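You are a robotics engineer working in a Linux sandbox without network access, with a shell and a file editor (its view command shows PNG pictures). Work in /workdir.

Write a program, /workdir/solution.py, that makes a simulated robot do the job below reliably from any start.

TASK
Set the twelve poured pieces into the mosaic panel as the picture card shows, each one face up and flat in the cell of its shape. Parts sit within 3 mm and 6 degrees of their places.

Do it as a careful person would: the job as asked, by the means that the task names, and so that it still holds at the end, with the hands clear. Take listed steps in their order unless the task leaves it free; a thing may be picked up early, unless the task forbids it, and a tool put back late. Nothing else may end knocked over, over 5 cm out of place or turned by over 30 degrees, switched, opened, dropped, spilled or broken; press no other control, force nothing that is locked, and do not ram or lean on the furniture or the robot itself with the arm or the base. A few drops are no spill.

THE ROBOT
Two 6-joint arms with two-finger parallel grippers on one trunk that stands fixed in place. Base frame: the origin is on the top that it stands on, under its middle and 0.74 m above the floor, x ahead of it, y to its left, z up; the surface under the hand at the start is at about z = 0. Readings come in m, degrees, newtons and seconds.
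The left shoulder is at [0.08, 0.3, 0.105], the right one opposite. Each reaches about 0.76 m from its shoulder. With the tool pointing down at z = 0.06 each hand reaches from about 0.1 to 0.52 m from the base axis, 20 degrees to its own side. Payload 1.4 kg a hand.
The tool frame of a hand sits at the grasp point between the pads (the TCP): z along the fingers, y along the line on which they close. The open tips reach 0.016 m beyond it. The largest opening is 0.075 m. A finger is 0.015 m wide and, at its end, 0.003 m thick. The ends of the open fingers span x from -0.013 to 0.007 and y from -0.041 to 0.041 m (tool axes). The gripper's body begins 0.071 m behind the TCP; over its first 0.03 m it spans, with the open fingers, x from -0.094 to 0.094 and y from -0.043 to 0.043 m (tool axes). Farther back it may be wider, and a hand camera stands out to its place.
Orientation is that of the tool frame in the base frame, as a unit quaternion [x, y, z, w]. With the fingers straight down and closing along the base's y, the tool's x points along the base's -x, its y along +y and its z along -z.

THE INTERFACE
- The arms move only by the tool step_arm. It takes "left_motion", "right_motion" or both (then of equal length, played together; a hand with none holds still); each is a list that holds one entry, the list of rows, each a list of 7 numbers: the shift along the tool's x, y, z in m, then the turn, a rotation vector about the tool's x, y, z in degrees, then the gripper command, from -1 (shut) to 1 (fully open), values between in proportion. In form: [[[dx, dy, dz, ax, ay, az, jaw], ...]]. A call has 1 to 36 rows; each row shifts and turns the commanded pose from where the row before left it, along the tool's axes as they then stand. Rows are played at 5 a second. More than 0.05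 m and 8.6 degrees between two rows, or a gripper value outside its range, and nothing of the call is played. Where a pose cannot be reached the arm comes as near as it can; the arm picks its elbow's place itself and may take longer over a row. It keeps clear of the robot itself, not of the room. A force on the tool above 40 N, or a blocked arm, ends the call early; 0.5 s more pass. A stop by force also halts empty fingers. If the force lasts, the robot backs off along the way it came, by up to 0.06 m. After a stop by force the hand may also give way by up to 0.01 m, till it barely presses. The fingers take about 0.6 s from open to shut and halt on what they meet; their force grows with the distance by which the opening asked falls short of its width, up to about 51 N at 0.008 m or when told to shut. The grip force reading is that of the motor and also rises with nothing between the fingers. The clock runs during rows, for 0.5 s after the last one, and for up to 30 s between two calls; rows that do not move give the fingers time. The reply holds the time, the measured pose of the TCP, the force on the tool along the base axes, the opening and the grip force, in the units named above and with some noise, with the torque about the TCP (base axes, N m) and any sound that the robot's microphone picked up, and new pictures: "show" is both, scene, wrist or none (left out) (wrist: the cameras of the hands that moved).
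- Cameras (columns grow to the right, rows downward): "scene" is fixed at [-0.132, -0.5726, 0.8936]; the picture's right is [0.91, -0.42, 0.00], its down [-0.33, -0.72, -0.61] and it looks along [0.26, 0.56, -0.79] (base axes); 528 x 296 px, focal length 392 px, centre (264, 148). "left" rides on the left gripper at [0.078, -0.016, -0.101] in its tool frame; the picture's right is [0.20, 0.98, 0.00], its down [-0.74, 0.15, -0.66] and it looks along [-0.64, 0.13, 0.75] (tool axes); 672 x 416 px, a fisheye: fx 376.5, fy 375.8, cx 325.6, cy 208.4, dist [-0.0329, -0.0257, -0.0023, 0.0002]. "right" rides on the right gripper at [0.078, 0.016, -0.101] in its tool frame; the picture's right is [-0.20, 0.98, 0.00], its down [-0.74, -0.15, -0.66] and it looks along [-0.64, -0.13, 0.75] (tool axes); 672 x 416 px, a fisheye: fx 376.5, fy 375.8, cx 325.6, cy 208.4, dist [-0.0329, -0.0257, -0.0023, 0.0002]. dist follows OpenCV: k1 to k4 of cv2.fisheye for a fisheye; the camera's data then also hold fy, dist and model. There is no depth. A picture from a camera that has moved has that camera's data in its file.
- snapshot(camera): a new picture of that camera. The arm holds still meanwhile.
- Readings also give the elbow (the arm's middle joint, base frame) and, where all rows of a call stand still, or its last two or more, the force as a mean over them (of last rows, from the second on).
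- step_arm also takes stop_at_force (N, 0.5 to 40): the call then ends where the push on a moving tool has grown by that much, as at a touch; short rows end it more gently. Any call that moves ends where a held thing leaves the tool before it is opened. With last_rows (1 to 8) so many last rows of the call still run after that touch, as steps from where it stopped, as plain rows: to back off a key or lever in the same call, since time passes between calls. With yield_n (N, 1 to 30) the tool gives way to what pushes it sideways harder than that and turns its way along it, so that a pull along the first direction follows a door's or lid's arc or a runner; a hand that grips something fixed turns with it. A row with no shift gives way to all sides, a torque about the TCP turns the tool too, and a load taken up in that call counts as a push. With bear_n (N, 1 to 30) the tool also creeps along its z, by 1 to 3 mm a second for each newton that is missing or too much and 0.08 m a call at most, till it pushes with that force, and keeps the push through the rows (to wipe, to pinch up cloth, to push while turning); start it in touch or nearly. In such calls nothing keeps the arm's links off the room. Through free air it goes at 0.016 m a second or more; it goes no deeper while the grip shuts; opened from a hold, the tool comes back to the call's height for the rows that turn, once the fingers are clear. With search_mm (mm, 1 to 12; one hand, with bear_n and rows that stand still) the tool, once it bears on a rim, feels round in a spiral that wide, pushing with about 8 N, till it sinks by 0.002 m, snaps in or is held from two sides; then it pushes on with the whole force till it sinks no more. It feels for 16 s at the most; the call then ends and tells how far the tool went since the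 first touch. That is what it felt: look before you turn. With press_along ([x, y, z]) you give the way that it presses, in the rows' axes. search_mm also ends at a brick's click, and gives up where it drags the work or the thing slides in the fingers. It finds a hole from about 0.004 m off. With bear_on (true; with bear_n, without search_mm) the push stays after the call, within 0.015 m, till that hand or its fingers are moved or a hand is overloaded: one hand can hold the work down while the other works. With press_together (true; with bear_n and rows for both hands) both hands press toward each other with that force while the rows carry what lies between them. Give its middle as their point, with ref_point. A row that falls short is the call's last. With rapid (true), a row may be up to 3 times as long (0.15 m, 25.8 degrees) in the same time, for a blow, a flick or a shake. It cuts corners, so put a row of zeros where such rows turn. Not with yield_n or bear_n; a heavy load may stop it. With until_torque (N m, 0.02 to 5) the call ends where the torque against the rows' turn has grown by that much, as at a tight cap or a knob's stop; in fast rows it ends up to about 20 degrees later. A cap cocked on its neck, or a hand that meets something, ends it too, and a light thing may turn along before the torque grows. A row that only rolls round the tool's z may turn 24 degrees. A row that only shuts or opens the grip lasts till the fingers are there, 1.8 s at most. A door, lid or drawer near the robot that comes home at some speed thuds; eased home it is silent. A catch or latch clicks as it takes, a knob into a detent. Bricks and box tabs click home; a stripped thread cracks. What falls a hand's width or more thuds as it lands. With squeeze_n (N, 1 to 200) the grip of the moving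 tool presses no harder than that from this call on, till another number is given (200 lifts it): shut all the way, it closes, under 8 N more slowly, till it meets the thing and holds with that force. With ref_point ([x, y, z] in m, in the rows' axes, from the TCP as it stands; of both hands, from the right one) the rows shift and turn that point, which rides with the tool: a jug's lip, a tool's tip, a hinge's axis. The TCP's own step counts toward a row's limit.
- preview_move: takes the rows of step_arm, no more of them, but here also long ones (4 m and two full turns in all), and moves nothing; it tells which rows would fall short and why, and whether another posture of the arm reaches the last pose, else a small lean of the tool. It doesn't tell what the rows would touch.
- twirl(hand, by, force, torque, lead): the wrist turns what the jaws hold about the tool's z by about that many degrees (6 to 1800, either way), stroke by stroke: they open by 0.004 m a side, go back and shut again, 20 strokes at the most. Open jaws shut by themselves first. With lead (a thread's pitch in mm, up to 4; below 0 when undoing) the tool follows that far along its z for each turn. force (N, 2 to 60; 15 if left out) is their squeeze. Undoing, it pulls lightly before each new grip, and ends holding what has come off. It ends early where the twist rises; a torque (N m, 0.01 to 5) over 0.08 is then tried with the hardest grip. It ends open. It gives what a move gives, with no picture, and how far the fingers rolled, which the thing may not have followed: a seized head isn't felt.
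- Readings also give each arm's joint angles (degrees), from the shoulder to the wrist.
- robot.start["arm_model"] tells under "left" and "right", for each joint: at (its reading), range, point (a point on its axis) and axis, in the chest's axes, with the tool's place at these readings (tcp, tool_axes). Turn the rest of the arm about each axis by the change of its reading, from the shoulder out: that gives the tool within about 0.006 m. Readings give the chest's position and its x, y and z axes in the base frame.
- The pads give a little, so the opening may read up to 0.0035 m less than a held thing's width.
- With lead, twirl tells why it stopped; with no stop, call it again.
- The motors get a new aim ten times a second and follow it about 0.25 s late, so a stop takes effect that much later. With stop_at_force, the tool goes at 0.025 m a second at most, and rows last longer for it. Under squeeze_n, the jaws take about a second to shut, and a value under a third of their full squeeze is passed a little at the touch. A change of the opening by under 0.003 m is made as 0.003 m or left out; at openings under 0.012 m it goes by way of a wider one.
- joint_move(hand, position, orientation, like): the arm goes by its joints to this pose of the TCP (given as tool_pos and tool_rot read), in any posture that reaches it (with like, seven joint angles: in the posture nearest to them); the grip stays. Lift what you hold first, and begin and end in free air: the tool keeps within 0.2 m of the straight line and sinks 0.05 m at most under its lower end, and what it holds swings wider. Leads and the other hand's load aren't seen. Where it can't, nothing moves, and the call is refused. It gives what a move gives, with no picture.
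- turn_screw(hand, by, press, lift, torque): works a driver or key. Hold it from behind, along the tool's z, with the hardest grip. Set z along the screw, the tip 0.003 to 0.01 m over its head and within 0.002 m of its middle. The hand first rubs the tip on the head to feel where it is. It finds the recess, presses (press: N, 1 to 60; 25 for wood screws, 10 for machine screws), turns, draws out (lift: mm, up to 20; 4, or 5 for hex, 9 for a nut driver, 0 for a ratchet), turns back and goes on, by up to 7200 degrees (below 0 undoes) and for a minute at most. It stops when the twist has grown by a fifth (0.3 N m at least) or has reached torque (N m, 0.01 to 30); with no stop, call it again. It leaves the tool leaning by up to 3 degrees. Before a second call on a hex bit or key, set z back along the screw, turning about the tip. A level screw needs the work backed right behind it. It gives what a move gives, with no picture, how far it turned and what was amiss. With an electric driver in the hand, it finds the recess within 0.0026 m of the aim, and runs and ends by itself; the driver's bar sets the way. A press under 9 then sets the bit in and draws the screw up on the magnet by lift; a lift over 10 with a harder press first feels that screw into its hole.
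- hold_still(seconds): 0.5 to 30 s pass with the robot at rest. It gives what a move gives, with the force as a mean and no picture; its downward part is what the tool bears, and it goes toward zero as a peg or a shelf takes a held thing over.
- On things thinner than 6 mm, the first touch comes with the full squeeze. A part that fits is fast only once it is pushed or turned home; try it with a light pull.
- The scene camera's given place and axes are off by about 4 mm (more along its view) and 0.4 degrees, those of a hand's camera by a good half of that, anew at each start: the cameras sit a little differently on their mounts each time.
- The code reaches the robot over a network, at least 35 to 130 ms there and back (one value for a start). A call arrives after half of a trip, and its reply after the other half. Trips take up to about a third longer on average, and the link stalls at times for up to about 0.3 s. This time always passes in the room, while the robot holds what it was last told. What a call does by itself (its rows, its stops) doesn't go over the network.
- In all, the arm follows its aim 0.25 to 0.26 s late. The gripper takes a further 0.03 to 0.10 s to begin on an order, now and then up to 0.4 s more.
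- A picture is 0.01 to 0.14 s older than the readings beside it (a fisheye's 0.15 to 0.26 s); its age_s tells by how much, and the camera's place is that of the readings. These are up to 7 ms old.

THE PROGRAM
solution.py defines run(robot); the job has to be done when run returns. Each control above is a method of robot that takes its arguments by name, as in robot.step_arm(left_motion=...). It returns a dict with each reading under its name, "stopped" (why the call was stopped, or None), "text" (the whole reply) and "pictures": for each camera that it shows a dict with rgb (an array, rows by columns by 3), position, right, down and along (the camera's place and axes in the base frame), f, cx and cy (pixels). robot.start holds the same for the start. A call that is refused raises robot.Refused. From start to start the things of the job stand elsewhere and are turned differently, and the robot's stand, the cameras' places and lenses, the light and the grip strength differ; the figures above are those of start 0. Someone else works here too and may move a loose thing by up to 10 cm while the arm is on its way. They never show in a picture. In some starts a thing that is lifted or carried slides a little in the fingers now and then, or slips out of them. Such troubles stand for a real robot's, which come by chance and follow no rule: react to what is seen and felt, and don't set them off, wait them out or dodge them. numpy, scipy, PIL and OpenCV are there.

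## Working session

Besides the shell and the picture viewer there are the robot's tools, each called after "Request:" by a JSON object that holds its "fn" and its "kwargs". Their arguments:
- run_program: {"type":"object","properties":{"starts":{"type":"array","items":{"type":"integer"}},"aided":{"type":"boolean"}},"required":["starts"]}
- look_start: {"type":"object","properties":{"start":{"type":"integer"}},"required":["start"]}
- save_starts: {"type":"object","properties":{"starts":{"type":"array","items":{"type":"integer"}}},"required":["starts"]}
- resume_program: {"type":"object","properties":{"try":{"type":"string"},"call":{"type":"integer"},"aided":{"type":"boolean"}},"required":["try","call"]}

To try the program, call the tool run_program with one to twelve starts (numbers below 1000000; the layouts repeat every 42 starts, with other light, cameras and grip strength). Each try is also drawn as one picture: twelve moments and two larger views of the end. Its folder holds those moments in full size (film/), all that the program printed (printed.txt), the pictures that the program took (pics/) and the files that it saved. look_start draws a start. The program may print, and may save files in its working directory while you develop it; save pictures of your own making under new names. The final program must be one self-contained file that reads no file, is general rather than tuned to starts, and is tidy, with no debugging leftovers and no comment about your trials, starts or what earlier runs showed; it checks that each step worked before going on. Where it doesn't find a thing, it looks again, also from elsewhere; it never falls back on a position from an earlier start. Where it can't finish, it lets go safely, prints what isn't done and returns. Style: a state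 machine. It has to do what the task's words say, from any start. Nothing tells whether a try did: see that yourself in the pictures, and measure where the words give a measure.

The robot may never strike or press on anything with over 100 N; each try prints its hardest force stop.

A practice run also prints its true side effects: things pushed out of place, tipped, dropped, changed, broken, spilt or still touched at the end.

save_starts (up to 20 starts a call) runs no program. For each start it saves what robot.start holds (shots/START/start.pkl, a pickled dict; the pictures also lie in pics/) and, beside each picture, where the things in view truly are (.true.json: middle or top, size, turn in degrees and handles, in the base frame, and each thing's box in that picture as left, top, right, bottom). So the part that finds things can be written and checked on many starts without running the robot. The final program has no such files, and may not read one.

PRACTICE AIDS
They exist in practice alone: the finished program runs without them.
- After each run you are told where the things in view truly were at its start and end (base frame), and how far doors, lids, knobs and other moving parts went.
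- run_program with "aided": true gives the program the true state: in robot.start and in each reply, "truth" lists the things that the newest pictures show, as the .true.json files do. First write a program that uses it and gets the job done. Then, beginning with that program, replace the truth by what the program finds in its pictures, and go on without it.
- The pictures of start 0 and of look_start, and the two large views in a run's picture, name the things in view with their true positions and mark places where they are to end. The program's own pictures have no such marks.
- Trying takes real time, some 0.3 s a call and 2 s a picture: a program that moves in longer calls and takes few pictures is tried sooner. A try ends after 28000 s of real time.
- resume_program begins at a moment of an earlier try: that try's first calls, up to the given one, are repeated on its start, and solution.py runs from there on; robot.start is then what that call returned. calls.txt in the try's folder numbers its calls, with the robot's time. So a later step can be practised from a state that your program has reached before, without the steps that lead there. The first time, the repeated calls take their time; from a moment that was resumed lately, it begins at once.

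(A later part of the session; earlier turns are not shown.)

Request:
{"fn": "run_program", "kwargs": {"starts": [33,34,35,36,38,40,41,14,26,39,3,12], "aided": true}}

```text
start 33: the program ran to its end; ended at 463 s after 168 calls; force stops 0; side effects: none; picture: runs/019_start33/film.png
truly, at the start (base frame, m): mosaic panel middle [0.35, 0.14, 0.011], turned -90.0 degrees; poured mosaic piece middle [0.493, 0.21, 0.008], turned 166.0 degrees; poured mosaic piece middle [0.422, 0.323, 0.008], turned -117.0 degrees; poured mosaic piece middle [0.495, -0.198, 0.008], turned 165.0 degrees; poured mosaic piece middle [0.206, 0.221, 0.008], turned 121.0 degrees; poured mosaic piece middle [0.073, -0.141, 0.008], turned 4.0 degrees; poured mosaic piece middle [0.433, 0.462, 0.008], turned -160.0 degrees; poured mosaic piece middle [0.336, 0.348, 0.008], turned -4.0 degrees; poured mosaic piece middle [0.26, -0.229, 0.008], turned -89.0 degrees; poured mosaic piece middle [0.156, 0.028, 0.008], turned 151.0 degrees; poured mosaic piece middle [0.185, 0.445, 0.008], turned 61.0 degrees; poured mosaic piece middle [0.466, -0.013, 0.008], turned -164.0 degrees; grooved mold wall middle [0.38, -0.32, 0.02], turned -180.0 degrees; grooved mold wall middle [0.38, -0.395, 0.02], turned -180.0 degrees; round mold core middle [0.47, -0.54, 0.009], turned -90.0 degrees; picture card middle [0.644, 0.096, 0.133], turned -89.0 degrees
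truly, at the end (base frame, m): mosaic panel middle [0.35, 0.14, 0.011], turned -90.0 degrees; poured mosaic piece middle [0.301, 0.215, 0.022], turned -90.0 degrees; poured mosaic piece middle [0.306, 0.171, 0.022], turned -90.0 degrees; poured mosaic piece middle [0.297, 0.12, 0.022], turned -90.0 degrees; poured mosaic piece middle [0.305, 0.068, 0.022], turned -90.0 degrees; poured mosaic piece middle [0.353, 0.213, 0.022], turned -90.0 degrees; poured mosaic piece middle [0.356, 0.158, 0.022], turned -90.0 degrees; poured mosaic piece middle [0.341, 0.112, 0.022], turned -90.0 degrees; poured mosaic piece middle [0.361, 0.066, 0.022], turned -91.0 degrees; poured mosaic piece middle [0.4, 0.218, 0.022], turned -90.0 degrees; poured mosaic piece middle [0.399, 0.173, 0.022], turned -90.0 degrees; poured mosaic piece middle [0.395, 0.118, 0.022], turned -90.0 degrees; poured mosaic piece middle [0.402, 0.07, 0.022], turned -90.0 degrees; grooved mold wall middle [0.38, -0.395, 0.02], turned -180.0 degrees; grooved mold wall middle [0.38, -0.32, 0.02], turned -180.0 degrees; mold base plate middle [0.34, -0.62, 0.038], turned -90.0 degrees
All twelve pieces are set.
{'begin': 1, 'survey': 1, 'choose': 18, 'reach': 15, 'grip': 15, 'carry': 12, 'insert': 12, 'inspect': 15, 'check': 2, 'search': 1, 'finish': 1} cpu 36 MB 240
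[]

start 34: the program ran to its end; ended at 424 s after 162 calls; force stops 0; side effects: none; picture: runs/019_start34/film.png
truly, at the start (base frame, m): mosaic panel middle [0.347, -0.077, 0.011], turned -90.0 degrees; poured mosaic piece middle [0.321, -0.283, 0.008], turned -96.0 degrees; poured mosaic piece middle [0.353, 0.333, 0.008], turned 113.0 degrees; poured mosaic piece middle [0.42, -0.434, 0.008], turned 143.0 degrees; poured mosaic piece middle [0.493, -0.026, 0.008], turned 120.0 degrees; poured mosaic piece middle [0.185, -0.395, 0.008], turned -15.0 degrees; poured mosaic piece middle [0.119, 0.184, 0.008], turned -3.0 degrees; poured mosaic piece middle [0.487, 0.123, 0.008], turned -167.0 degrees; poured mosaic piece middle [0.202, -0.212, 0.008], turned 64.0 degrees; poured mosaic piece middle [0.468, -0.263, 0.008], turned 106.0 degrees; poured mosaic piece middle [0.195, -0.025, 0.008], turned 140.0 degrees; poured mosaic piece middle [0.324, 0.208, 0.008], turned 4.0 degrees; poured mosaic piece middle [0.507, -0.111, 0.008], turned 78.0 degrees; grooved mold wall middle [0.38, -0.52, 0.02], turned -180.0 degrees; paint bottle middle [0.64, 0.31, 0.093], turned -100.0 degrees; paint bottle middle [0.67, 0.39, 0.093], turned -80.0 degrees
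truly, at the end (base frame, m): mosaic panel middle [0.347, -0.077, 0.011], turned -90.0 degrees; poured mosaic piece middle [0.297, -0.002, 0.022], turned -90.0 degrees; poured mosaic piece middle [0.302, -0.047, 0.022], turned -90.0 degrees; poured mosaic piece middle [0.294, -0.097, 0.022], turned -90.0 degrees; poured mosaic piece middle [0.302, -0.149, 0.022], turned -90.0 degrees; poured mosaic piece middle [0.35, -0.004, 0.022], turned -89.0 degrees; poured mosaic piece middle [0.353, -0.059, 0.022], turned -90.0 degrees; poured mosaic piece middle [0.337, -0.105, 0.022], turned -90.0 degrees; poured mosaic piece middle [0.358, -0.15, 0.022], turned -89.0 degrees; poured mosaic piece middle [0.397, 0.003, 0.022], turned -90.0 degrees; poured mosaic piece middle [0.395, -0.043, 0.022], turned -88.0 degrees; poured mosaic piece middle [0.393, -0.099, 0.022], turned -89.0 degrees; poured mosaic piece middle [0.4, -0.145, 0.022], turned -90.0 degrees; grooved mold wall middle [0.38, -0.52, 0.02], turned -180.0 degrees; grooved mold wall middle [0.38, -0.595, 0.02], turned -180.0 degrees; round mold core middle [0.47, -0.74, 0.009], turned -90.0 degrees
All twelve pieces are set.
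{'begin': 1, 'survey': 1, 'choose': 14, 'reach': 13, 'grip': 13, 'carry': 12, 'insert': 12, 'inspect': 13, 'check': 1, 'finish': 1} cpu 31 MB 239
[]

start 35: the program ran to its end; ended at 382 s after 163 calls; force stops 0; side effects: none; picture: runs/019_start35/film.png
truly, at the start (base frame, m): mosaic panel middle [0.265, 0.032, 0.011], turned 152.0 degrees; poured mosaic piece middle [0.21, -0.327, 0.008], turned -150.0 degrees; poured mosaic piece middle [0.41, 0.379, 0.008], turned 11.0 degrees; poured mosaic piece middle [0.19, -0.203, 0.008], turned 61.0 degrees; poured mosaic piece middle [0.57, 0.301, 0.008], turned 147.0 degrees; poured mosaic piece middle [0.319, -0.266, 0.008], turned -152.0 degrees; poured mosaic piece middle [0.215, 0.371, 0.008], turned -18.0 degrees; poured mosaic piece middle [0.418, 0.264, 0.008], turned 41.0 degrees; poured mosaic piece middle [0.445, -0.017, 0.008], turned -178.0 degrees; poured mosaic piece middle [0.486, -0.339, 0.008], turned 109.0 degrees; poured mosaic piece middle [0.418, -0.19, 0.008], turned 125.0 degrees; poured mosaic piece middle [0.269, 0.212, 0.008], turned -105.0 degrees; poured mosaic piece middle [0.577, -0.27, 0.008], turned -169.0 degrees; grooved mold wall middle [0.38, -0.42, 0.02], turned -180.0 degrees; grooved mold wall middle [0.38, -0.495, 0.02], turned -180.0 degrees; paint bottle middle [0.64, 0.41, 0.093], turned -100.0 degrees
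truly, at the end (base frame, m): mosaic panel middle [0.265, 0.032, 0.011], turned 152.0 degrees; poured mosaic piece middle [0.354, 0.041, 0.022], turned 152.0 degrees; poured mosaic piece middle [0.313, 0.057, 0.022], turned 152.0 degrees; poured mosaic piece middle [0.272, 0.089, 0.022], turned 152.0 degrees; poured mosaic piece middle [0.223, 0.105, 0.022], turned 150.0 degrees; poured mosaic piece middle [0.327, -0.005, 0.022], turned 152.0 degrees; poured mosaic piece middle [0.278, 0.018, 0.022], turned 152.0 degrees; poured mosaic piece middle [0.244, 0.054, 0.022], turned 152.0 degrees; poured mosaic piece middle [0.196, 0.057, 0.022], turned 152.0 degrees; poured mosaic piece middle [0.311, -0.05, 0.022], turned 152.0 degrees; poured mosaic piece middle [0.272, -0.026, 0.022], turned 151.0 degrees; poured mosaic piece middle [0.224, 0.002, 0.022], turned 152.0 degrees; poured mosaic piece middle [0.179, 0.019, 0.022], turned 152.0 degrees; grooved mold wall middle [0.38, -0.42, 0.02], turned -180.0 degrees; grooved mold wall middle [0.38, -0.495, 0.02], turned -180.0 degrees; mold base plate middle [0.34, -0.72, 0.038], turned -90.0 degrees
All twelve pieces are set.
{'begin': 1, 'survey': 1, 'choose': 13, 'reach': 12, 'grip': 12, 'carry': 12, 'insert': 12, 'inspect': 12, 'check': 1, 'finish': 1} cpu 29 MB 240
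[]

start 36: the program ran to its end; ended at 458 s after 179 calls; force stops 0; side effects: none; picture: runs/019_start36/film.png
truly, at the start (base frame, m): mosaic panel middle [0.396, 0.048, 0.011], turned -78.0 degrees; poured mosaic piece middle [0.26, -0.361, 0.008], turned -160.0 degrees; poured mosaic piece middle [0.496, 0.364, 0.008], turned -121.0 degrees; poured mosaic piece middle [0.346, -0.192, 0.008], turned -107.0 degrees; poured mosaic piece middle [0.163, 0.142, 0.008], turned 46.0 degrees; poured mosaic piece middle [0.091, -0.076, 0.008], turned -65.0 degrees; poured mosaic piece middle [0.375, 0.233, 0.008], turned -48.0 degrees; poured mosaic piece middle [0.382, 0.346, 0.008], turned -114.0 degrees; poured mosaic piece middle [0.206, 0.276, 0.008], turned 104.0 degrees; poured mosaic piece middle [0.275, -0.154, 0.008], turned -163.0 degrees; poured mosaic piece middle [0.179, -0.288, 0.008], turned -166.0 degrees; poured mosaic piece middle [0.223, 0.364, 0.008], turned -77.0 degrees; poured mosaic piece middle [0.402, -0.298, 0.008], turned -135.0 degrees; grooved mold wall middle [0.38, -0.42, 0.02], turned -180.0 degrees; grooved mold wall middle [0.38, -0.495, 0.02], turned -180.0 degrees; paint bottle middle [0.64, 0.41, 0.093], turned -100.0 degrees
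truly, at the end (base frame, m): mosaic panel middle [0.396, 0.048, 0.011], turned -78.0 degrees; poured mosaic piece middle [0.333, 0.111, 0.022], turned -79.0 degrees; poured mosaic piece middle [0.346, 0.069, 0.022], turned -79.0 degrees; poured mosaic piece middle [0.348, 0.017, 0.022], turned -79.0 degrees; poured mosaic piece middle [0.366, -0.032, 0.022], turned -78.0 degrees; poured mosaic piece middle [0.384, 0.12, 0.022], turned -79.0 degrees; poured mosaic piece middle [0.398, 0.066, 0.022], turned -78.0 degrees; poured mosaic piece middle [0.393, 0.018, 0.022], turned -77.0 degrees; poured mosaic piece middle [0.421, -0.022, 0.022], turned -78.0 degrees; poured mosaic piece middle [0.429, 0.135, 0.022], turned -78.0 degrees; poured mosaic piece middle [0.437, 0.089, 0.022], turned -78.0 degrees; poured mosaic piece middle [0.445, 0.035, 0.022], turned -78.0 degrees; poured mosaic piece middle [0.461, -0.01, 0.022], turned -78.0 degrees; grooved mold wall middle [0.38, -0.42, 0.02], turned -180.0 degrees; grooved mold wall middle [0.38, -0.495, 0.02], turned -180.0 degrees; mold base plate middle [0.34, -0.72, 0.038], turned -90.0 degrees
All twelve pieces are set.
{'begin': 1, 'survey': 1, 'choose': 16, 'search': 1, 'reach': 14, 'grip': 14, 'carry': 12, 'insert': 12, 'inspect': 14, 'check': 1, 'finish': 1} cpu 38 MB 240
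[]

start 38: the program ran to its end; ended at 412 s after 168 calls; force stops 0; side effects: none; picture: runs/019_start38/film.png
truly, at the start (base frame, m): mosaic panel middle [0.312, 0.034, 0.011], turned 3.0 degrees; poured mosaic piece middle [0.471, -0.241, 0.008], turned -16.0 degrees; poured mosaic piece middle [0.535, 0.335, 0.008], turned 76.0 degrees; poured mosaic piece middle [0.587, -0.258, 0.008], turned 88.0 degrees; poured mosaic piece middle [0.366, 0.204, 0.008], turned 110.0 degrees; poured mosaic piece middle [0.296, -0.25, 0.008], turned -61.0 degrees; poured mosaic piece middle [0.271, 0.361, 0.008], turned 84.0 degrees; poured mosaic piece middle [0.483, 0.002, 0.008], turned 88.0 degrees; poured mosaic piece middle [0.37, -0.158, 0.008], turned 126.0 degrees; poured mosaic piece middle [0.285, -0.149, 0.008], turned 162.0 degrees; poured mosaic piece middle [0.368, 0.455, 0.008], turned 92.0 degrees; poured mosaic piece middle [0.406, -0.361, 0.008], turned 80.0 degrees; grooved mold wall middle [0.38, -0.42, 0.02], turned -180.0 degrees; grooved mold wall middle [0.38, -0.495, 0.02], turned -180.0 degrees; paint bottle middle [0.64, 0.41, 0.093], turned -100.0 degrees; paint bottle middle [0.67, 0.49, 0.093], turned -80.0 degrees
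truly, at the end (base frame, m): mosaic panel middle [0.312, 0.034, 0.011], turned 3.0 degrees; poured mosaic piece middle [0.239, -0.018, 0.022], turned 3.0 degrees; poured mosaic piece middle [0.284, -0.012, 0.022], turned 3.0 degrees; poured mosaic piece middle [0.334, -0.018, 0.022], turned 3.0 degrees; poured mosaic piece middle [0.386, -0.007, 0.022], turned 3.0 degrees; poured mosaic piece middle [0.239, 0.033, 0.022], turned 3.0 degrees; poured mosaic piece middle [0.293, 0.039, 0.022], turned 3.0 degrees; poured mosaic piece middle [0.34, 0.026, 0.022], turned 3.0 degrees; poured mosaic piece middle [0.385, 0.048, 0.022], turned 2.0 degrees; poured mosaic piece middle [0.23, 0.08, 0.022], turned 2.0 degrees; poured mosaic piece middle [0.277, 0.08, 0.022], turned 3.0 degrees; poured mosaic piece middle [0.332, 0.081, 0.022], turned 3.0 degrees; grooved mold wall middle [0.38, -0.42, 0.02], turned -180.0 degrees; grooved mold wall middle [0.38, -0.495, 0.02], turned -180.0 degrees; mold base plate middle [0.34, -0.72, 0.038], turned -90.0 degrees; round mold core middle [0.47, -0.64, 0.009], turned -90.0 degrees
All twelve pieces are set.
{'begin': 1, 'survey': 1, 'choose': 16, 'reach': 14, 'grip': 14, 'carry': 13, 'insert': 12, 'inspect': 13, 'recover': 1, 'search': 1, 'check': 1, 'finish': 1} cpu 30 MB 240
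['137   interrupted: stopped in row 6 (right hand): the held thing left ']

start 40: the program ran to its end; ended at 433 s after 157 calls; force stops 0; side effects: none; picture: runs/019_start40/film.png
truly, at the start (base frame, m): mosaic panel middle [0.243, 0.072, 0.011], turned -97.0 degrees; poured mosaic piece middle [0.41, 0.141, 0.008], turned -117.0 degrees; poured mosaic piece middle [0.374, 0.366, 0.008], turned -45.0 degrees; poured mosaic piece middle [0.378, -0.258, 0.008], turned 105.0 degrees; poured mosaic piece middle [0.477, 0.285, 0.008], turned 90.0 degrees; poured mosaic piece middle [0.448, -0.061, 0.008], turned 7.0 degrees; poured mosaic piece middle [0.417, 0.032, 0.008], turned -69.0 degrees; poured mosaic piece middle [0.335, 0.486, 0.008], turned -84.0 degrees; poured mosaic piece middle [0.527, -0.139, 0.008], turned -5.0 degrees; poured mosaic piece middle [0.351, -0.1, 0.008], turned 7.0 degrees; poured mosaic piece middle [0.255, 0.31, 0.008], turned 30.0 degrees; poured mosaic piece middle [0.312, -0.178, 0.008], turned 85.0 degrees; grooved mold wall middle [0.38, -0.32, 0.02], turned -180.0 degrees; grooved mold wall middle [0.38, -0.395, 0.02], turned -180.0 degrees; round mold core middle [0.47, -0.54, 0.009], turned -90.0 degrees; picture card middle [0.647, 0.14, 0.133], turned -90.0 degrees
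truly, at the end (base frame, m): mosaic panel middle [0.243, 0.072, 0.011], turned -97.0 degrees; poured mosaic piece middle [0.203, 0.153, 0.022], turned -96.0 degrees; poured mosaic piece middle [0.203, 0.108, 0.022], turned -97.0 degrees; poured mosaic piece middle [0.188, 0.058, 0.022], turned -96.0 degrees; poured mosaic piece middle [0.191, 0.007, 0.022], turned -97.0 degrees; poured mosaic piece middle [0.255, 0.144, 0.022], turned -97.0 degrees; poured mosaic piece middle [0.252, 0.089, 0.022], turned -98.0 degrees; poured mosaic piece middle [0.231, 0.045, 0.022], turned -97.0 degrees; poured mosaic piece middle [0.246, -0.002, 0.022], turned -97.0 degrees; poured mosaic piece middle [0.303, 0.145, 0.022], turned -96.0 degrees; poured mosaic piece middle [0.296, 0.099, 0.022], turned -97.0 degrees; poured mosaic piece middle [0.286, 0.046, 0.022], turned -97.0 degrees; poured mosaic piece middle [0.287, -0.002, 0.022], turned -96.0 degrees; grooved mold wall middle [0.38, -0.395, 0.02], turned -180.0 degrees; grooved mold wall middle [0.38, -0.32, 0.02], turned -180.0 degrees; mold base plate middle [0.34, -0.62, 0.038], turned -90.0 degrees
All twelve pieces are set.
{'begin': 1, 'survey': 1, 'choose': 14, 'reach': 13, 'grip': 13, 'carry': 12, 'insert': 12, 'inspect': 13, 'check': 1, 'finish': 1} cpu 33 MB 239
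[]

start 41: the program ran to its end; ended at 472 s after 192 calls; force stops 0; side effects: none; picture: runs/019_start41/film.png
truly, at the start (base frame, m): mosaic panel middle [0.287, 0.097, 0.011], turned 90.0 degrees; poured mosaic piece middle [0.253, -0.283, 0.008], turned 174.0 degrees; poured mosaic piece middle [0.396, 0.479, 0.008], turned 143.0 degrees; poured mosaic piece middle [0.47, -0.166, 0.008], turned 162.0 degrees; poured mosaic piece middle [0.131, 0.063, 0.008], turned 67.0 degrees; poured mosaic piece middle [0.403, -0.277, 0.008], turned -40.0 degrees; poured mosaic piece middle [0.396, 0.299, 0.008], turned 177.0 degrees; poured mosaic piece middle [0.428, 0.197, 0.008], turned -172.0 degrees; poured mosaic piece middle [0.423, 0.39, 0.008], turned 12.0 degrees; poured mosaic piece middle [0.424, 0.128, 0.008], turned -87.0 degrees; poured mosaic piece middle [0.231, -0.112, 0.008], turned -113.0 degrees; poured mosaic piece middle [0.14, 0.174, 0.008], turned -103.0 degrees; poured mosaic piece middle [0.434, -0.042, 0.008], turned 92.0 degrees; grooved mold wall middle [0.33, -0.37, 0.02], turned -180.0 degrees; grooved mold wall middle [0.33, -0.445, 0.02], turned -180.0 degrees; picture card middle [0.584, 0.133, 0.133], turned -88.0 degrees
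truly, at the end (base frame, m): mosaic panel middle [0.287, 0.097, 0.011], turned 90.0 degrees; poured mosaic piece middle [0.335, 0.022, 0.022], turned 90.0 degrees; poured mosaic piece middle [0.331, 0.067, 0.022], turned 89.0 degrees; poured mosaic piece middle [0.341, 0.117, 0.022], turned 90.0 degrees; poured mosaic piece middle [0.332, 0.169, 0.022], turned 90.0 degrees; poured mosaic piece middle [0.284, 0.024, 0.022], turned 89.0 degrees; poured mosaic piece middle [0.282, 0.078, 0.022], turned 90.0 degrees; poured mosaic piece middle [0.296, 0.125, 0.022], turned 90.0 degrees; poured mosaic piece middle [0.276, 0.17, 0.022], turned 90.0 degrees; poured mosaic piece middle [0.236, 0.018, 0.022], turned 90.0 degrees; poured mosaic piece middle [0.238, 0.065, 0.022], turned 90.0 degrees; poured mosaic piece middle [0.242, 0.119, 0.022], turned 90.0 degrees; poured mosaic piece middle [0.234, 0.166, 0.022], turned 90.0 degrees; grooved mold wall middle [0.33, -0.445, 0.02], turned -180.0 degrees; grooved mold wall middle [0.33, -0.37, 0.02], turned -180.0 degrees; mold base plate middle [0.29, -0.67, 0.038], turned -90.0 degrees
All twelve pieces are set.
{'begin': 1, 'survey': 1, 'choose': 23, 'reach': 20, 'grip': 17, 'carry': 15, 'insert': 12, 'inspect': 13, 'recover': 4, 'search': 2, 'check': 1, 'finish': 1} cpu 42 MB 240
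['38   interrupted: stopped in row 9 (left hand): the held thing left th', '79   interrupted: stopped in row 8 (left hand): the held thing left th', '178   interrupted: stopped in row 5 (right hand): the held thing left ']

start 14: the program ran to its end; ended at 533 s after 196 calls; force stops 0; side effects: none; picture: runs/019_start14/film.png
truly, at the start (base frame, m): mosaic panel middle [0.391, 0.198, 0.011], turned -172.0 degrees; poured mosaic piece middle [0.355, 0.001, 0.008], turned -115.0 degrees; poured mosaic piece middle [0.463, 0.442, 0.008], turned -99.0 degrees; poured mosaic piece middle [0.244, -0.191, 0.008], turned -110.0 degrees; poured mosaic piece middle [0.608, 0.417, 0.008], turned 87.0 degrees; poured mosaic piece middle [0.477, -0.07, 0.008], turned -96.0 degrees; poured mosaic piece middle [0.266, 0.387, 0.008], turned 92.0 degrees; poured mosaic piece middle [0.161, 0.24, 0.008], turned 95.0 degrees; poured mosaic piece middle [0.355, 0.384, 0.008], turned 1.0 degrees; poured mosaic piece middle [0.344, -0.123, 0.008], turned -176.0 degrees; poured mosaic piece middle [0.205, 0.07, 0.008], turned -18.0 degrees; poured mosaic piece middle [0.377, 0.538, 0.008], turned 96.0 degrees; poured mosaic piece middle [0.439, 0.036, 0.008], turned -57.0 degrees; grooved mold wall middle [0.38, -0.32, 0.02], turned -180.0 degrees; grooved mold wall middle [0.38, -0.395, 0.02], turned -180.0 degrees; round mold core middle [0.47, -0.54, 0.009], turned -90.0 degrees
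truly, at the end (base frame, m): mosaic panel middle [0.391, 0.198, 0.011], turned -172.0 degrees; poured mosaic piece middle [0.458, 0.256, 0.022], turned -173.0 degrees; poured mosaic piece middle [0.415, 0.247, 0.022], turned -172.0 degrees; poured mosaic piece middle [0.364, 0.248, 0.022], turned -172.0 degrees; poured mosaic piece middle [0.313, 0.233, 0.022], turned -173.0 degrees; poured mosaic piece middle [0.463, 0.205, 0.022], turned -173.0 degrees; poured mosaic piece middle [0.41, 0.194, 0.022], turned -172.0 degrees; poured mosaic piece middle [0.361, 0.204, 0.022], turned -173.0 degrees; poured mosaic piece middle [0.319, 0.177, 0.022], turned -173.0 degrees; poured mosaic piece middle [0.476, 0.157, 0.022], turned -172.0 degrees; poured mosaic piece middle [0.429, 0.153, 0.022], turned -172.0 degrees; poured mosaic piece middle [0.374, 0.149, 0.022], turned -173.0 degrees; poured mosaic piece middle [0.329, 0.137, 0.022], turned -172.0 degrees; grooved mold wall middle [0.38, -0.395, 0.02], turned -180.0 degrees; grooved mold wall middle [0.38, -0.32, 0.02], turned -180.0 degrees; mold base plate middle [0.34, -0.62, 0.038], turned -90.0 degrees
All twelve pieces are set.
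{'begin': 1, 'survey': 1, 'choose': 21, 'search': 2, 'reach': 17, 'grip': 17, 'carry': 12, 'insert': 12, 'inspect': 17, 'check': 2, 'finish': 1} cpu 46 MB 240
[]

start 26: the program ran to its end; ended at 379 s after 150 calls; force stops 0; side effects: none; picture: runs/019_start26/film.png
truly, at the start (base frame, m): mosaic panel middle [0.371, -0.047, 0.011], turned -84.0 degrees; poured mosaic piece middle [0.244, -0.234, 0.008], turned 86.0 degrees; poured mosaic piece middle [0.468, 0.249, 0.008], turned -5.0 degrees; poured mosaic piece middle [0.375, -0.391, 0.008], turned -133.0 degrees; poured mosaic piece middle [0.373, 0.288, 0.008], turned 150.0 degrees; poured mosaic piece middle [0.226, -0.446, 0.008], turned -106.0 degrees; poured mosaic piece middle [0.465, 0.135, 0.008], turned -5.0 degrees; poured mosaic piece middle [0.356, 0.179, 0.008], turned 35.0 degrees; poured mosaic piece middle [0.439, -0.282, 0.008], turned -127.0 degrees; poured mosaic piece middle [0.183, 0.042, 0.008], turned -1.0 degrees; poured mosaic piece middle [0.106, -0.03, 0.008], turned -99.0 degrees; poured mosaic piece middle [0.263, -0.365, 0.008], turned -89.0 degrees; grooved mold wall middle [0.38, -0.52, 0.02], turned -180.0 degrees; paint bottle middle [0.64, 0.31, 0.093], turned -100.0 degrees; paint bottle middle [0.67, 0.39, 0.093], turned -80.0 degrees; grooved mold wall middle [0.38, -0.595, 0.02], turned -180.0 degrees
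truly, at the end (base frame, m): mosaic panel middle [0.371, -0.047, 0.011], turned -84.0 degrees; poured mosaic piece middle [0.323, -0.022, 0.022], turned -85.0 degrees; poured mosaic piece middle [0.32, -0.072, 0.022], turned -84.0 degrees; poured mosaic piece middle [0.333, -0.123, 0.022], turned -84.0 degrees; poured mosaic piece middle [0.367, 0.025, 0.022], turned -85.0 degrees; poured mosaic piece middle [0.374, -0.028, 0.022], turned -84.0 degrees; poured mosaic piece middle [0.365, -0.076, 0.022], turned -84.0 degrees; poured mosaic piece middle [0.389, -0.119, 0.022], turned -85.0 degrees; poured mosaic piece middle [0.414, 0.036, 0.022], turned -84.0 degrees; poured mosaic piece middle [0.417, -0.01, 0.022], turned -84.0 degrees; poured mosaic piece middle [0.418, -0.065, 0.022], turned -85.0 degrees; poured mosaic piece middle [0.43, -0.111, 0.022], turned -85.0 degrees; grooved mold wall middle [0.38, -0.52, 0.02], turned -180.0 degrees; grooved mold wall middle [0.38, -0.595, 0.02], turned -180.0 degrees; round mold core middle [0.47, -0.74, 0.009], turned -90.0 degrees; paint bottle middle [0.64, 0.31, 0.093], turned -100.0 degrees
All twelve pieces are set.
{'begin': 1, 'survey': 1, 'choose': 14, 'reach': 13, 'grip': 13, 'carry': 12, 'insert': 12, 'inspect': 13, 'check': 1, 'finish': 1} cpu 29 MB 240
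[]

start 39: the program ran to its end; ended at 456 s after 178 calls; force stops 0; side effects: none; picture: runs/019_start39/film.png
truly, at the start (base frame, m): mosaic panel middle [0.35, -0.16, 0.011], turned -90.0 degrees; poured mosaic piece middle [0.212, -0.203, 0.008], turned -103.0 degrees; poured mosaic piece middle [0.592, 0.132, 0.008], turned -83.0 degrees; poured mosaic piece middle [0.486, -0.393, 0.008], turned 105.0 degrees; poured mosaic piece middle [0.097, 0.167, 0.008], turned -12.0 degrees; poured mosaic piece middle [0.321, -0.425, 0.008], turned -107.0 degrees; poured mosaic piece middle [0.243, 0.153, 0.008], turned -53.0 degrees; poured mosaic piece middle [0.444, 0.085, 0.008], turned -163.0 degrees; poured mosaic piece middle [0.084, -0.056, 0.008], turned 100.0 degrees; poured mosaic piece middle [0.495, -0.479, 0.008], turned -139.0 degrees; poured mosaic piece middle [0.169, -0.103, 0.008], turned -23.0 degrees; poured mosaic piece middle [0.414, 0.191, 0.008], turned 72.0 degrees; poured mosaic piece middle [0.499, -0.276, 0.008], turned 145.0 degrees; paint bottle middle [0.64, 0.21, 0.093], turned -100.0 degrees; paint bottle middle [0.67, 0.29, 0.093], turned -80.0 degrees; picture card middle [0.647, -0.145, 0.133], turned -90.0 degrees
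truly, at the end (base frame, m): mosaic panel middle [0.35, -0.16, 0.011], turned -90.0 degrees; poured mosaic piece middle [0.302, -0.085, 0.022], turned -90.0 degrees; poured mosaic piece middle [0.305, -0.129, 0.022], turned -90.0 degrees; poured mosaic piece middle [0.296, -0.18, 0.022], turned -90.0 degrees; poured mosaic piece middle [0.305, -0.232, 0.022], turned -90.0 degrees; poured mosaic piece middle [0.353, -0.088, 0.022], turned -90.0 degrees; poured mosaic piece middle [0.355, -0.142, 0.022], turned -90.0 degrees; poured mosaic piece middle [0.341, -0.188, 0.022], turned -90.0 degrees; poured mosaic piece middle [0.361, -0.233, 0.022], turned -90.0 degrees; poured mosaic piece middle [0.4, -0.081, 0.022], turned -91.0 degrees; poured mosaic piece middle [0.399, -0.127, 0.022], turned -91.0 degrees; poured mosaic piece middle [0.395, -0.182, 0.022], turned -90.0 degrees; poured mosaic piece middle [0.403, -0.23, 0.022], turned -91.0 degrees; grooved mold wall middle [0.38, -0.62, 0.02], turned -180.0 degrees; grooved mold wall middle [0.38, -0.695, 0.02], turned -180.0 degrees
All twelve pieces are set.
{'begin': 1, 'survey': 1, 'choose': 17, 'reach': 16, 'grip': 15, 'carry': 12, 'insert': 12, 'inspect': 16, 'slide': 1, 'check': 1, 'finish': 1} cpu 39 MB 239
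[]

start 3: the program ran to its end; ended at 474 s after 182 calls; force stops 0; side effects: none; picture: runs/019_start3/film.png
truly, at the start (base frame, m): mosaic panel middle [0.33, 0.024, 0.011], turned -92.0 degrees; poured mosaic piece middle [0.475, 0.134, 0.008], turned 150.0 degrees; poured mosaic piece middle [0.323, 0.196, 0.008], turned -91.0 degrees; poured mosaic piece middle [0.27, -0.271, 0.008], turned 40.0 degrees; poured mosaic piece middle [0.512, 0.395, 0.008], turned -71.0 degrees; poured mosaic piece middle [0.419, -0.209, 0.008], turned 137.0 degrees; poured mosaic piece middle [0.384, 0.324, 0.008], turned -59.0 degrees; poured mosaic piece middle [0.153, 0.282, 0.008], turned -69.0 degrees; poured mosaic piece middle [0.139, 0.049, 0.008], turned 104.0 degrees; poured mosaic piece middle [0.487, 0.043, 0.008], turned -137.0 degrees; poured mosaic piece middle [0.111, -0.069, 0.008], turned -163.0 degrees; poured mosaic piece middle [0.541, 0.304, 0.008], turned 55.0 degrees; poured mosaic piece middle [0.489, -0.092, 0.008], turned 145.0 degrees; grooved mold wall middle [0.38, -0.42, 0.02], turned -180.0 degrees; grooved mold wall middle [0.38, -0.495, 0.02], turned -180.0 degrees; paint bottle middle [0.64, 0.41, 0.093], turned -100.0 degrees
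truly, at the end (base frame, m): mosaic panel middle [0.33, 0.024, 0.011], turned -92.0 degrees; poured mosaic piece middle [0.284, 0.101, 0.022], turned -92.0 degrees; poured mosaic piece middle [0.286, 0.056, 0.022], turned -93.0 degrees; poured mosaic piece middle [0.276, 0.007, 0.022], turned -92.0 degrees; poured mosaic piece middle [0.283, -0.045, 0.022], turned -92.0 degrees; poured mosaic piece middle [0.335, 0.096, 0.022], turned -93.0 degrees; poured mosaic piece middle [0.337, 0.042, 0.022], turned -93.0 degrees; poured mosaic piece middle [0.319, -0.003, 0.022], turned -92.0 degrees; poured mosaic piece middle [0.338, -0.049, 0.022], turned -93.0 degrees; poured mosaic piece middle [0.383, 0.102, 0.022], turned -92.0 degrees; poured mosaic piece middle [0.38, 0.056, 0.022], turned -92.0 degrees; poured mosaic piece middle [0.374, 0.0, 0.022], turned -92.0 degrees; poured mosaic piece middle [0.379, -0.047, 0.022], turned -92.0 degrees; grooved mold wall middle [0.38, -0.42, 0.02], turned -180.0 degrees; grooved mold wall middle [0.38, -0.495, 0.02], turned -180.0 degrees; mold base plate middle [0.34, -0.72, 0.038], turned -90.0 degrees
All twelve pieces are set.
{'begin': 1, 'survey': 1, 'choose': 18, 'reach': 17, 'grip': 17, 'carry': 12, 'insert': 12, 'inspect': 14, 'check': 1, 'finish': 1} cpu 39 MB 240
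[]

start 12: the program ran to its end; ended at 492 s after 188 calls; force stops 0; side effects: none; picture: runs/019_start12/film.png
truly, at the start (base frame, m): mosaic panel middle [0.35, 0.04, 0.011], turned -90.0 degrees; poured mosaic piece middle [0.197, -0.058, 0.008], turned -7.0 degrees; poured mosaic piece middle [0.468, 0.218, 0.008], turned -93.0 degrees; poured mosaic piece middle [0.364, -0.157, 0.008], turned 37.0 degrees; poured mosaic piece middle [0.385, 0.237, 0.008], turned 98.0 degrees; poured mosaic piece middle [0.22, -0.168, 0.008], turned -40.0 degrees; poured mosaic piece middle [0.55, 0.375, 0.008], turned -21.0 degrees; poured mosaic piece middle [0.448, 0.322, 0.008], turned 29.0 degrees; poured mosaic piece middle [0.14, 0.138, 0.008], turned -88.0 degrees; poured mosaic piece middle [0.329, -0.263, 0.008], turned 5.0 degrees; poured mosaic piece middle [0.252, -0.317, 0.008], turned -8.0 degrees; poured mosaic piece middle [0.155, 0.308, 0.008], turned 71.0 degrees; poured mosaic piece middle [0.475, 0.027, 0.008], turned 88.0 degrees; grooved mold wall middle [0.38, -0.42, 0.02], turned -180.0 degrees; grooved mold wall middle [0.38, -0.495, 0.02], turned -180.0 degrees; paint bottle middle [0.64, 0.41, 0.093], turned -100.0 degrees
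truly, at the end (base frame, m): mosaic panel middle [0.35, 0.04, 0.011], turned -90.0 degrees; poured mosaic piece middle [0.3, 0.115, 0.022], turned -90.0 degrees; poured mosaic piece middle [0.306, 0.071, 0.022], turned -90.0 degrees; poured mosaic piece middle [0.297, 0.02, 0.022], turned -90.0 degrees; poured mosaic piece middle [0.305, -0.031, 0.022], turned -90.0 degrees; poured mosaic piece middle [0.353, 0.112, 0.022], turned -90.0 degrees; poured mosaic piece middle [0.356, 0.059, 0.022], turned -90.0 degrees; poured mosaic piece middle [0.341, 0.012, 0.022], turned -90.0 degrees; poured mosaic piece middle [0.36, -0.034, 0.022], turned -89.0 degrees; poured mosaic piece middle [0.4, 0.119, 0.022], turned -89.0 degrees; poured mosaic piece middle [0.398, 0.073, 0.022], turned -90.0 degrees; poured mosaic piece middle [0.396, 0.017, 0.022], turned -90.0 degrees; poured mosaic piece middle [0.402, -0.029, 0.022], turned -91.0 degrees; grooved mold wall middle [0.38, -0.42, 0.02], turned -180.0 degrees; grooved mold wall middle [0.38, -0.495, 0.02], turned -180.0 degrees; mold base plate middle [0.34, -0.72, 0.038], turned -90.0 degrees
All twelve pieces are set.
{'begin': 1, 'survey': 1, 'choose': 20, 'reach': 19, 'grip': 18, 'carry': 12, 'insert': 12, 'inspect': 16, 'recover': 2, 'check': 1, 'finish': 1} cpu 43 MB 240
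['95   interrupted: stopped in row 9 (left hand): the held thing left th', '130   interrupted: stopped in row 9 (right hand): the held thing left ']
```

```bash
cd /workdir/dev && python release.py ../runs/019_* ; for r in 33 14 3 39; do echo == $r; python brief.py 019_start$r | grep -v "None.*: reach grip carry insert inspect$" | cut -c1-260; done; tail -3 /tmp/t8.log
```

```text
all 144 [ 0.36 -0.07  0.06] [0.66 0.66 0.71] left [ 0.32 -0.09  0.19] right [ 0.46 -0.03 -0.2 ]
0 12 [0.14 0.24 0.46] [0.52 0.57 0.47]
1 12 [ 0.63 -0.49  0.43] [0.3  0.66 0.66]
2 12 [ 0.58 -0.2   0.19] [0.57 0.53 0.49]
3 12 [0.15 0.06 0.49] [0.48 0.6  0.84]
4 12 [ 0.33  0.1  -0.3 ] [0.76 0.62 0.48]
5 12 [ 0.26 -0.41  0.04] [0.58 0.43 0.51]
6 12 [0.4  0.37 0.09] [0.54 0.58 0.62]
7 12 [0.61 0.09 0.  ] [0.53 0.47 0.79]
8 12 [ 0.34  0.25 -0.4 ] [1.18 0.91 0.92]
9 12 [ 0.25 -0.25  0.24] [0.52 0.62 0.5 ]
10 12 [ 0.38 -0.1   0.25] [0.66 0.77 0.75]
11 12 [ 0.32 -0.13 -0.19] [0.71 0.4  0.67]
019_start12 left 11 [ 0.37 -0.18 -0.02]
019_start14 left 12 [0.32 0.25 0.49]
019_start26 left 4 [ 0.55  0.16 -0.68]
019_start26 right 8 [ 1.05 -0.1  -0.21]
019_start3 left 9 [ 0.27 -0.27  0.03]
019_start3 right 3 [ 0.39 -0.14 -0.39]
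019_start33 left 11 [0.5  0.15 0.6 ]
019_start34 left 4 [ 0.06 -1.02 -0.24]
019_start34 right 8 [0.27 0.12 0.27]
019_start35 left 5 [ 0.23 -0.07  0.74]
019_start35 right 7 [ 0.69  0.16 -0.24]
019_start36 left 7 [ 0.35 -0.25  0.26]
019_start36 right 5 [ 0.49 -0.03  0.12]
019_start38 left 6 [-0.13 -0.11  0.72]
019_start38 right 6 [ 0.17 -0.32 -0.26]
019_start39 right 11 [ 0.56 -0.07  0.21]
019_start40 left 8 [ 0.21 -0.05  0.39]
019_start40 right 4 [ 0.5  -0.28 -0.76]
019_start41 left 7 [-0.09  0.1   0.3 ]
019_start41 right 5 [-0.15  0.58 -0.2 ]
askew after: []
== 33
 begin survey missing
  PANEL [0.35, 0.14, 0.011] -90.0
110 4 -1 Grasp 3.4 [ 0.14 -0.08] [T@110 73 -141 8 y4 t0]: reach grip lay_down inspect
126 5 1 Grasp 6.1 [0.46 0.36] [T@126 553 461 8 y-63 t0]: reach grip lay_down inspect
142 8 -1 Grasp 6.2 [ 0.32 -0.04] [T@142 260 -229 8 y-89 t0]: reach grip lay_down inspect
150 8 1 Grasp 3.2 None [T@150 324 -45 8 y40 t0]: reach grip carry insert inspect check@159 search@166 check@167 finish
== 14
 begin survey missing search@18
  PANEL [0.391, 0.198, 0.011] -172.0
96 2 -1 Grasp 5.7 [ 0.28 -0.02] [T@96 244 -191 8 y-110 t0]: reach grip lay_down inspect
114 3 1 Grasp 10.7 [0.38 0.38] [T@117 608 417 8 y87 t0]: reach grip lay_down inspect
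131 4 -1 Grasp 6.5 [ 0.28 -0.02] [T@131 477 -70 8 y-96 t0]: reach grip lay_down slid inspect
152 6 1 Grasp 4.1 [0.2 0.14] [T@152 161 240 8 y95 t0]: reach grip lay_down inspect
170 8 -1 Grasp 6.4 [ 0.34 -0.02] [T@170 344 -123 8 y-176 t0]: reach grip lay_down inspect
179 8 1 Grasp 3.7 None [T@179 326 -14 8 y160 t0]: reach grip carry insert inspect check@188 search@194 check@195 finish
== 3
 begin survey missing
  PANEL [0.33, 0.024, 0.011] -92.0
114 8 1 Grasp 5.7 None [T@114 487 43 8 y-137 t0]: reach grip
118 10 1 Grasp 4.3 None [T@118 541 304 8 y55 t0]: reach grip carry slid insert inspect
134 8 1 Grasp 6.7 None [T@134 487 43 8 y-137 t0]: reach grip
137 6 1 Grasp 9.4 [0.24 0.26] [T@137 153 282 8 y-69 t0]: reach grip lay_down inspect
155 8 1 Grasp 11.3 None [T@155 487 43 8 y-137 t0]: reach grip
162 8 1 Grasp 14.5 [0.38 0.22] [T@162 487 43 8 y-137 t0]: reach grip lay_down inspect
170 8 1 Grasp 1.2 None [T@170 384 221 8 y41 t0]: reach grip carry insert inspect check@178 finish
== 39
 begin survey missing
  PANEL [0.35, -0.16, 0.011] -90.0
74 8 -1 Grasp 3.4 None [T@74 495 -479 8 y-139 t0]: reach grip carry slid insert inspect
96 6 1 Grasp 5.5 [0.26 0.04] [T@96 444 85 8 y-163 t0]: reach grip lay_down inspect
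117 7 -1 Grasp 5.9 [ 0.2 -0.12] [T@117 84 -56 8 y100 t0]: reach grip lay_down inspect
135 10 1 Grasp 6.1 [0.26 0.04] [T@138 414 191 8 y72 t0]: reach grip lay_down inspect
156 1 1 Touch 13.7 [0.51 0.15] [T@156 592 132 8 y-83 t0]: reach slide inspect
162 1 1 Grasp 2.2 None [T@162 518 135 8 y-83 t0]: reach grip carry insert inspect check@173 finish
017_start19 [56, 57, 58]
017_start20 [37, 38, 40]
017_start20 [94, 95, 96]
```

```bash
cd /workdir/dev && awk '$1>=158' ../runs/019_start33/said.txt | cut -c1-200 | head -30; echo; awk '$1>=187' ../runs/019_start14/said.txt | cut -c1-200 | head -30; echo; awk '($1>=114 && $1<=118)||($1>=134 && $1<=137)||($1>=155 && $1<=166)' ../runs/019_start3/said.txt | cut -c1-200; cat show.py; python show.py 019_start3 115,116,117,118,136,137 3 1
```

```text
158   near [-0.02  0.27 10.94  0.11  0.08  0.04] 0.3 11.0
158 inspect 8
159 choose 8
159 check 8
166 choose 8
166 search 8
167 choose 8
167 check 8
167 finish 8

187   near [ 0.54 -0.27  8.34 -0.11 -0.24  0.24] 0.6 8.4
187 inspect 8
188 choose 8
188 check 8
194 choose 8
194 search 8
195 choose 8
195 check 8
195 finish 8

114 choose 4
114   plan 8 1 Grasp cost 5.7 None
116 reach 8
117 grip 8
118 choose 8
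118   plan 10 1 Grasp cost 4.3 None
134 choose 10
134   plan 8 1 Grasp cost 6.7 None
135 reach 8
136 grip 8
137 choose 8
137   plan 6 1 Grasp cost 9.4 [0.24 0.26]
155 choose 6
155   plan 8 1 Grasp cost 11.3 None
156 reach 8
157 grip 8
158   error [-0.32 -2.44  6.28  0.66 -0.1   0.41] sunk 6.2
159   error [ 1.92  1.36 -5.71 -0.52  0.07 -0.44] sunk -6.0
160   error [ 1.02 -0.08 -2.17 -0.06 -0.04 -0.02] sunk -2.3
161   error [-0.12 -1.56  3.64  0.32 -0.19  0.13] sunk 3.6
162   error [ 0.94  1.5  -4.54 -0.3   0.12  0.07] sunk -4.6
162 choose 8
162   plan 8 1 Grasp cost 14.5 [0.38 0.22]
164 reach 8
165 grip 8
166   error [ 0.81  1.29 -0.21 -0.16  0.22 -0.05] sunk -0.4
"""show.py RUN call[,call..] [cols] [scale] : pictures with the fits drawn in"""
from lib import *
run=sys.argv[1];L,N=load(run);calls=[int(c) for c in sys.argv[2].split(',')]
cols=int(sys.argv[3]) if len(sys.argv)>3 else 2;s=float(sys.argv[4]) if len(sys.argv)>4 else 1.4
ims=[]
for c in calls:
    for h,p in full(L[c][2])['pictures'].items():
        im=canvas(p,s,.8);txt=[]
        for n in N:
            if n[1]=='fit' and n[2]==c and n[3]==h:
                txt.append((n[4] if not isinstance(n[4],tuple) else (n[4][0],int(n[4][1])),round(float(n[6]),2),n[7]))
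                if n[8] is not None and not (isinstance(n[4],tuple) and n[4][0]=='spot'):
                    uv=n[8].astype(float);dots(im,uv[n[9]],(0,255,0),s,1);dots(im,uv[~n[9]],(0,0,255),s,1)
        print(c,h,'open %.1f'%(L[c][2][h+'_opening']*1000),' '.join('%s:%.2f/%d'%t for t in txt))
        cv2.putText(im,str(c),(5,25),0,.8,(255,255,0),2);ims.append(im)
sheet(ims,'/tmp/a.png',cols)
117 left open 51.8 12:0.85/225 13:0.92/239 ('spot', 8):1.00/110 8:1.00/110
118 left open 51.8 8:1.00/133
136 left open 52.2 12:0.99/182 13:0.95/244 ('spot', 8):0.91/135 8:0.81/133
137 left open 52.2 8:0.80/133
```

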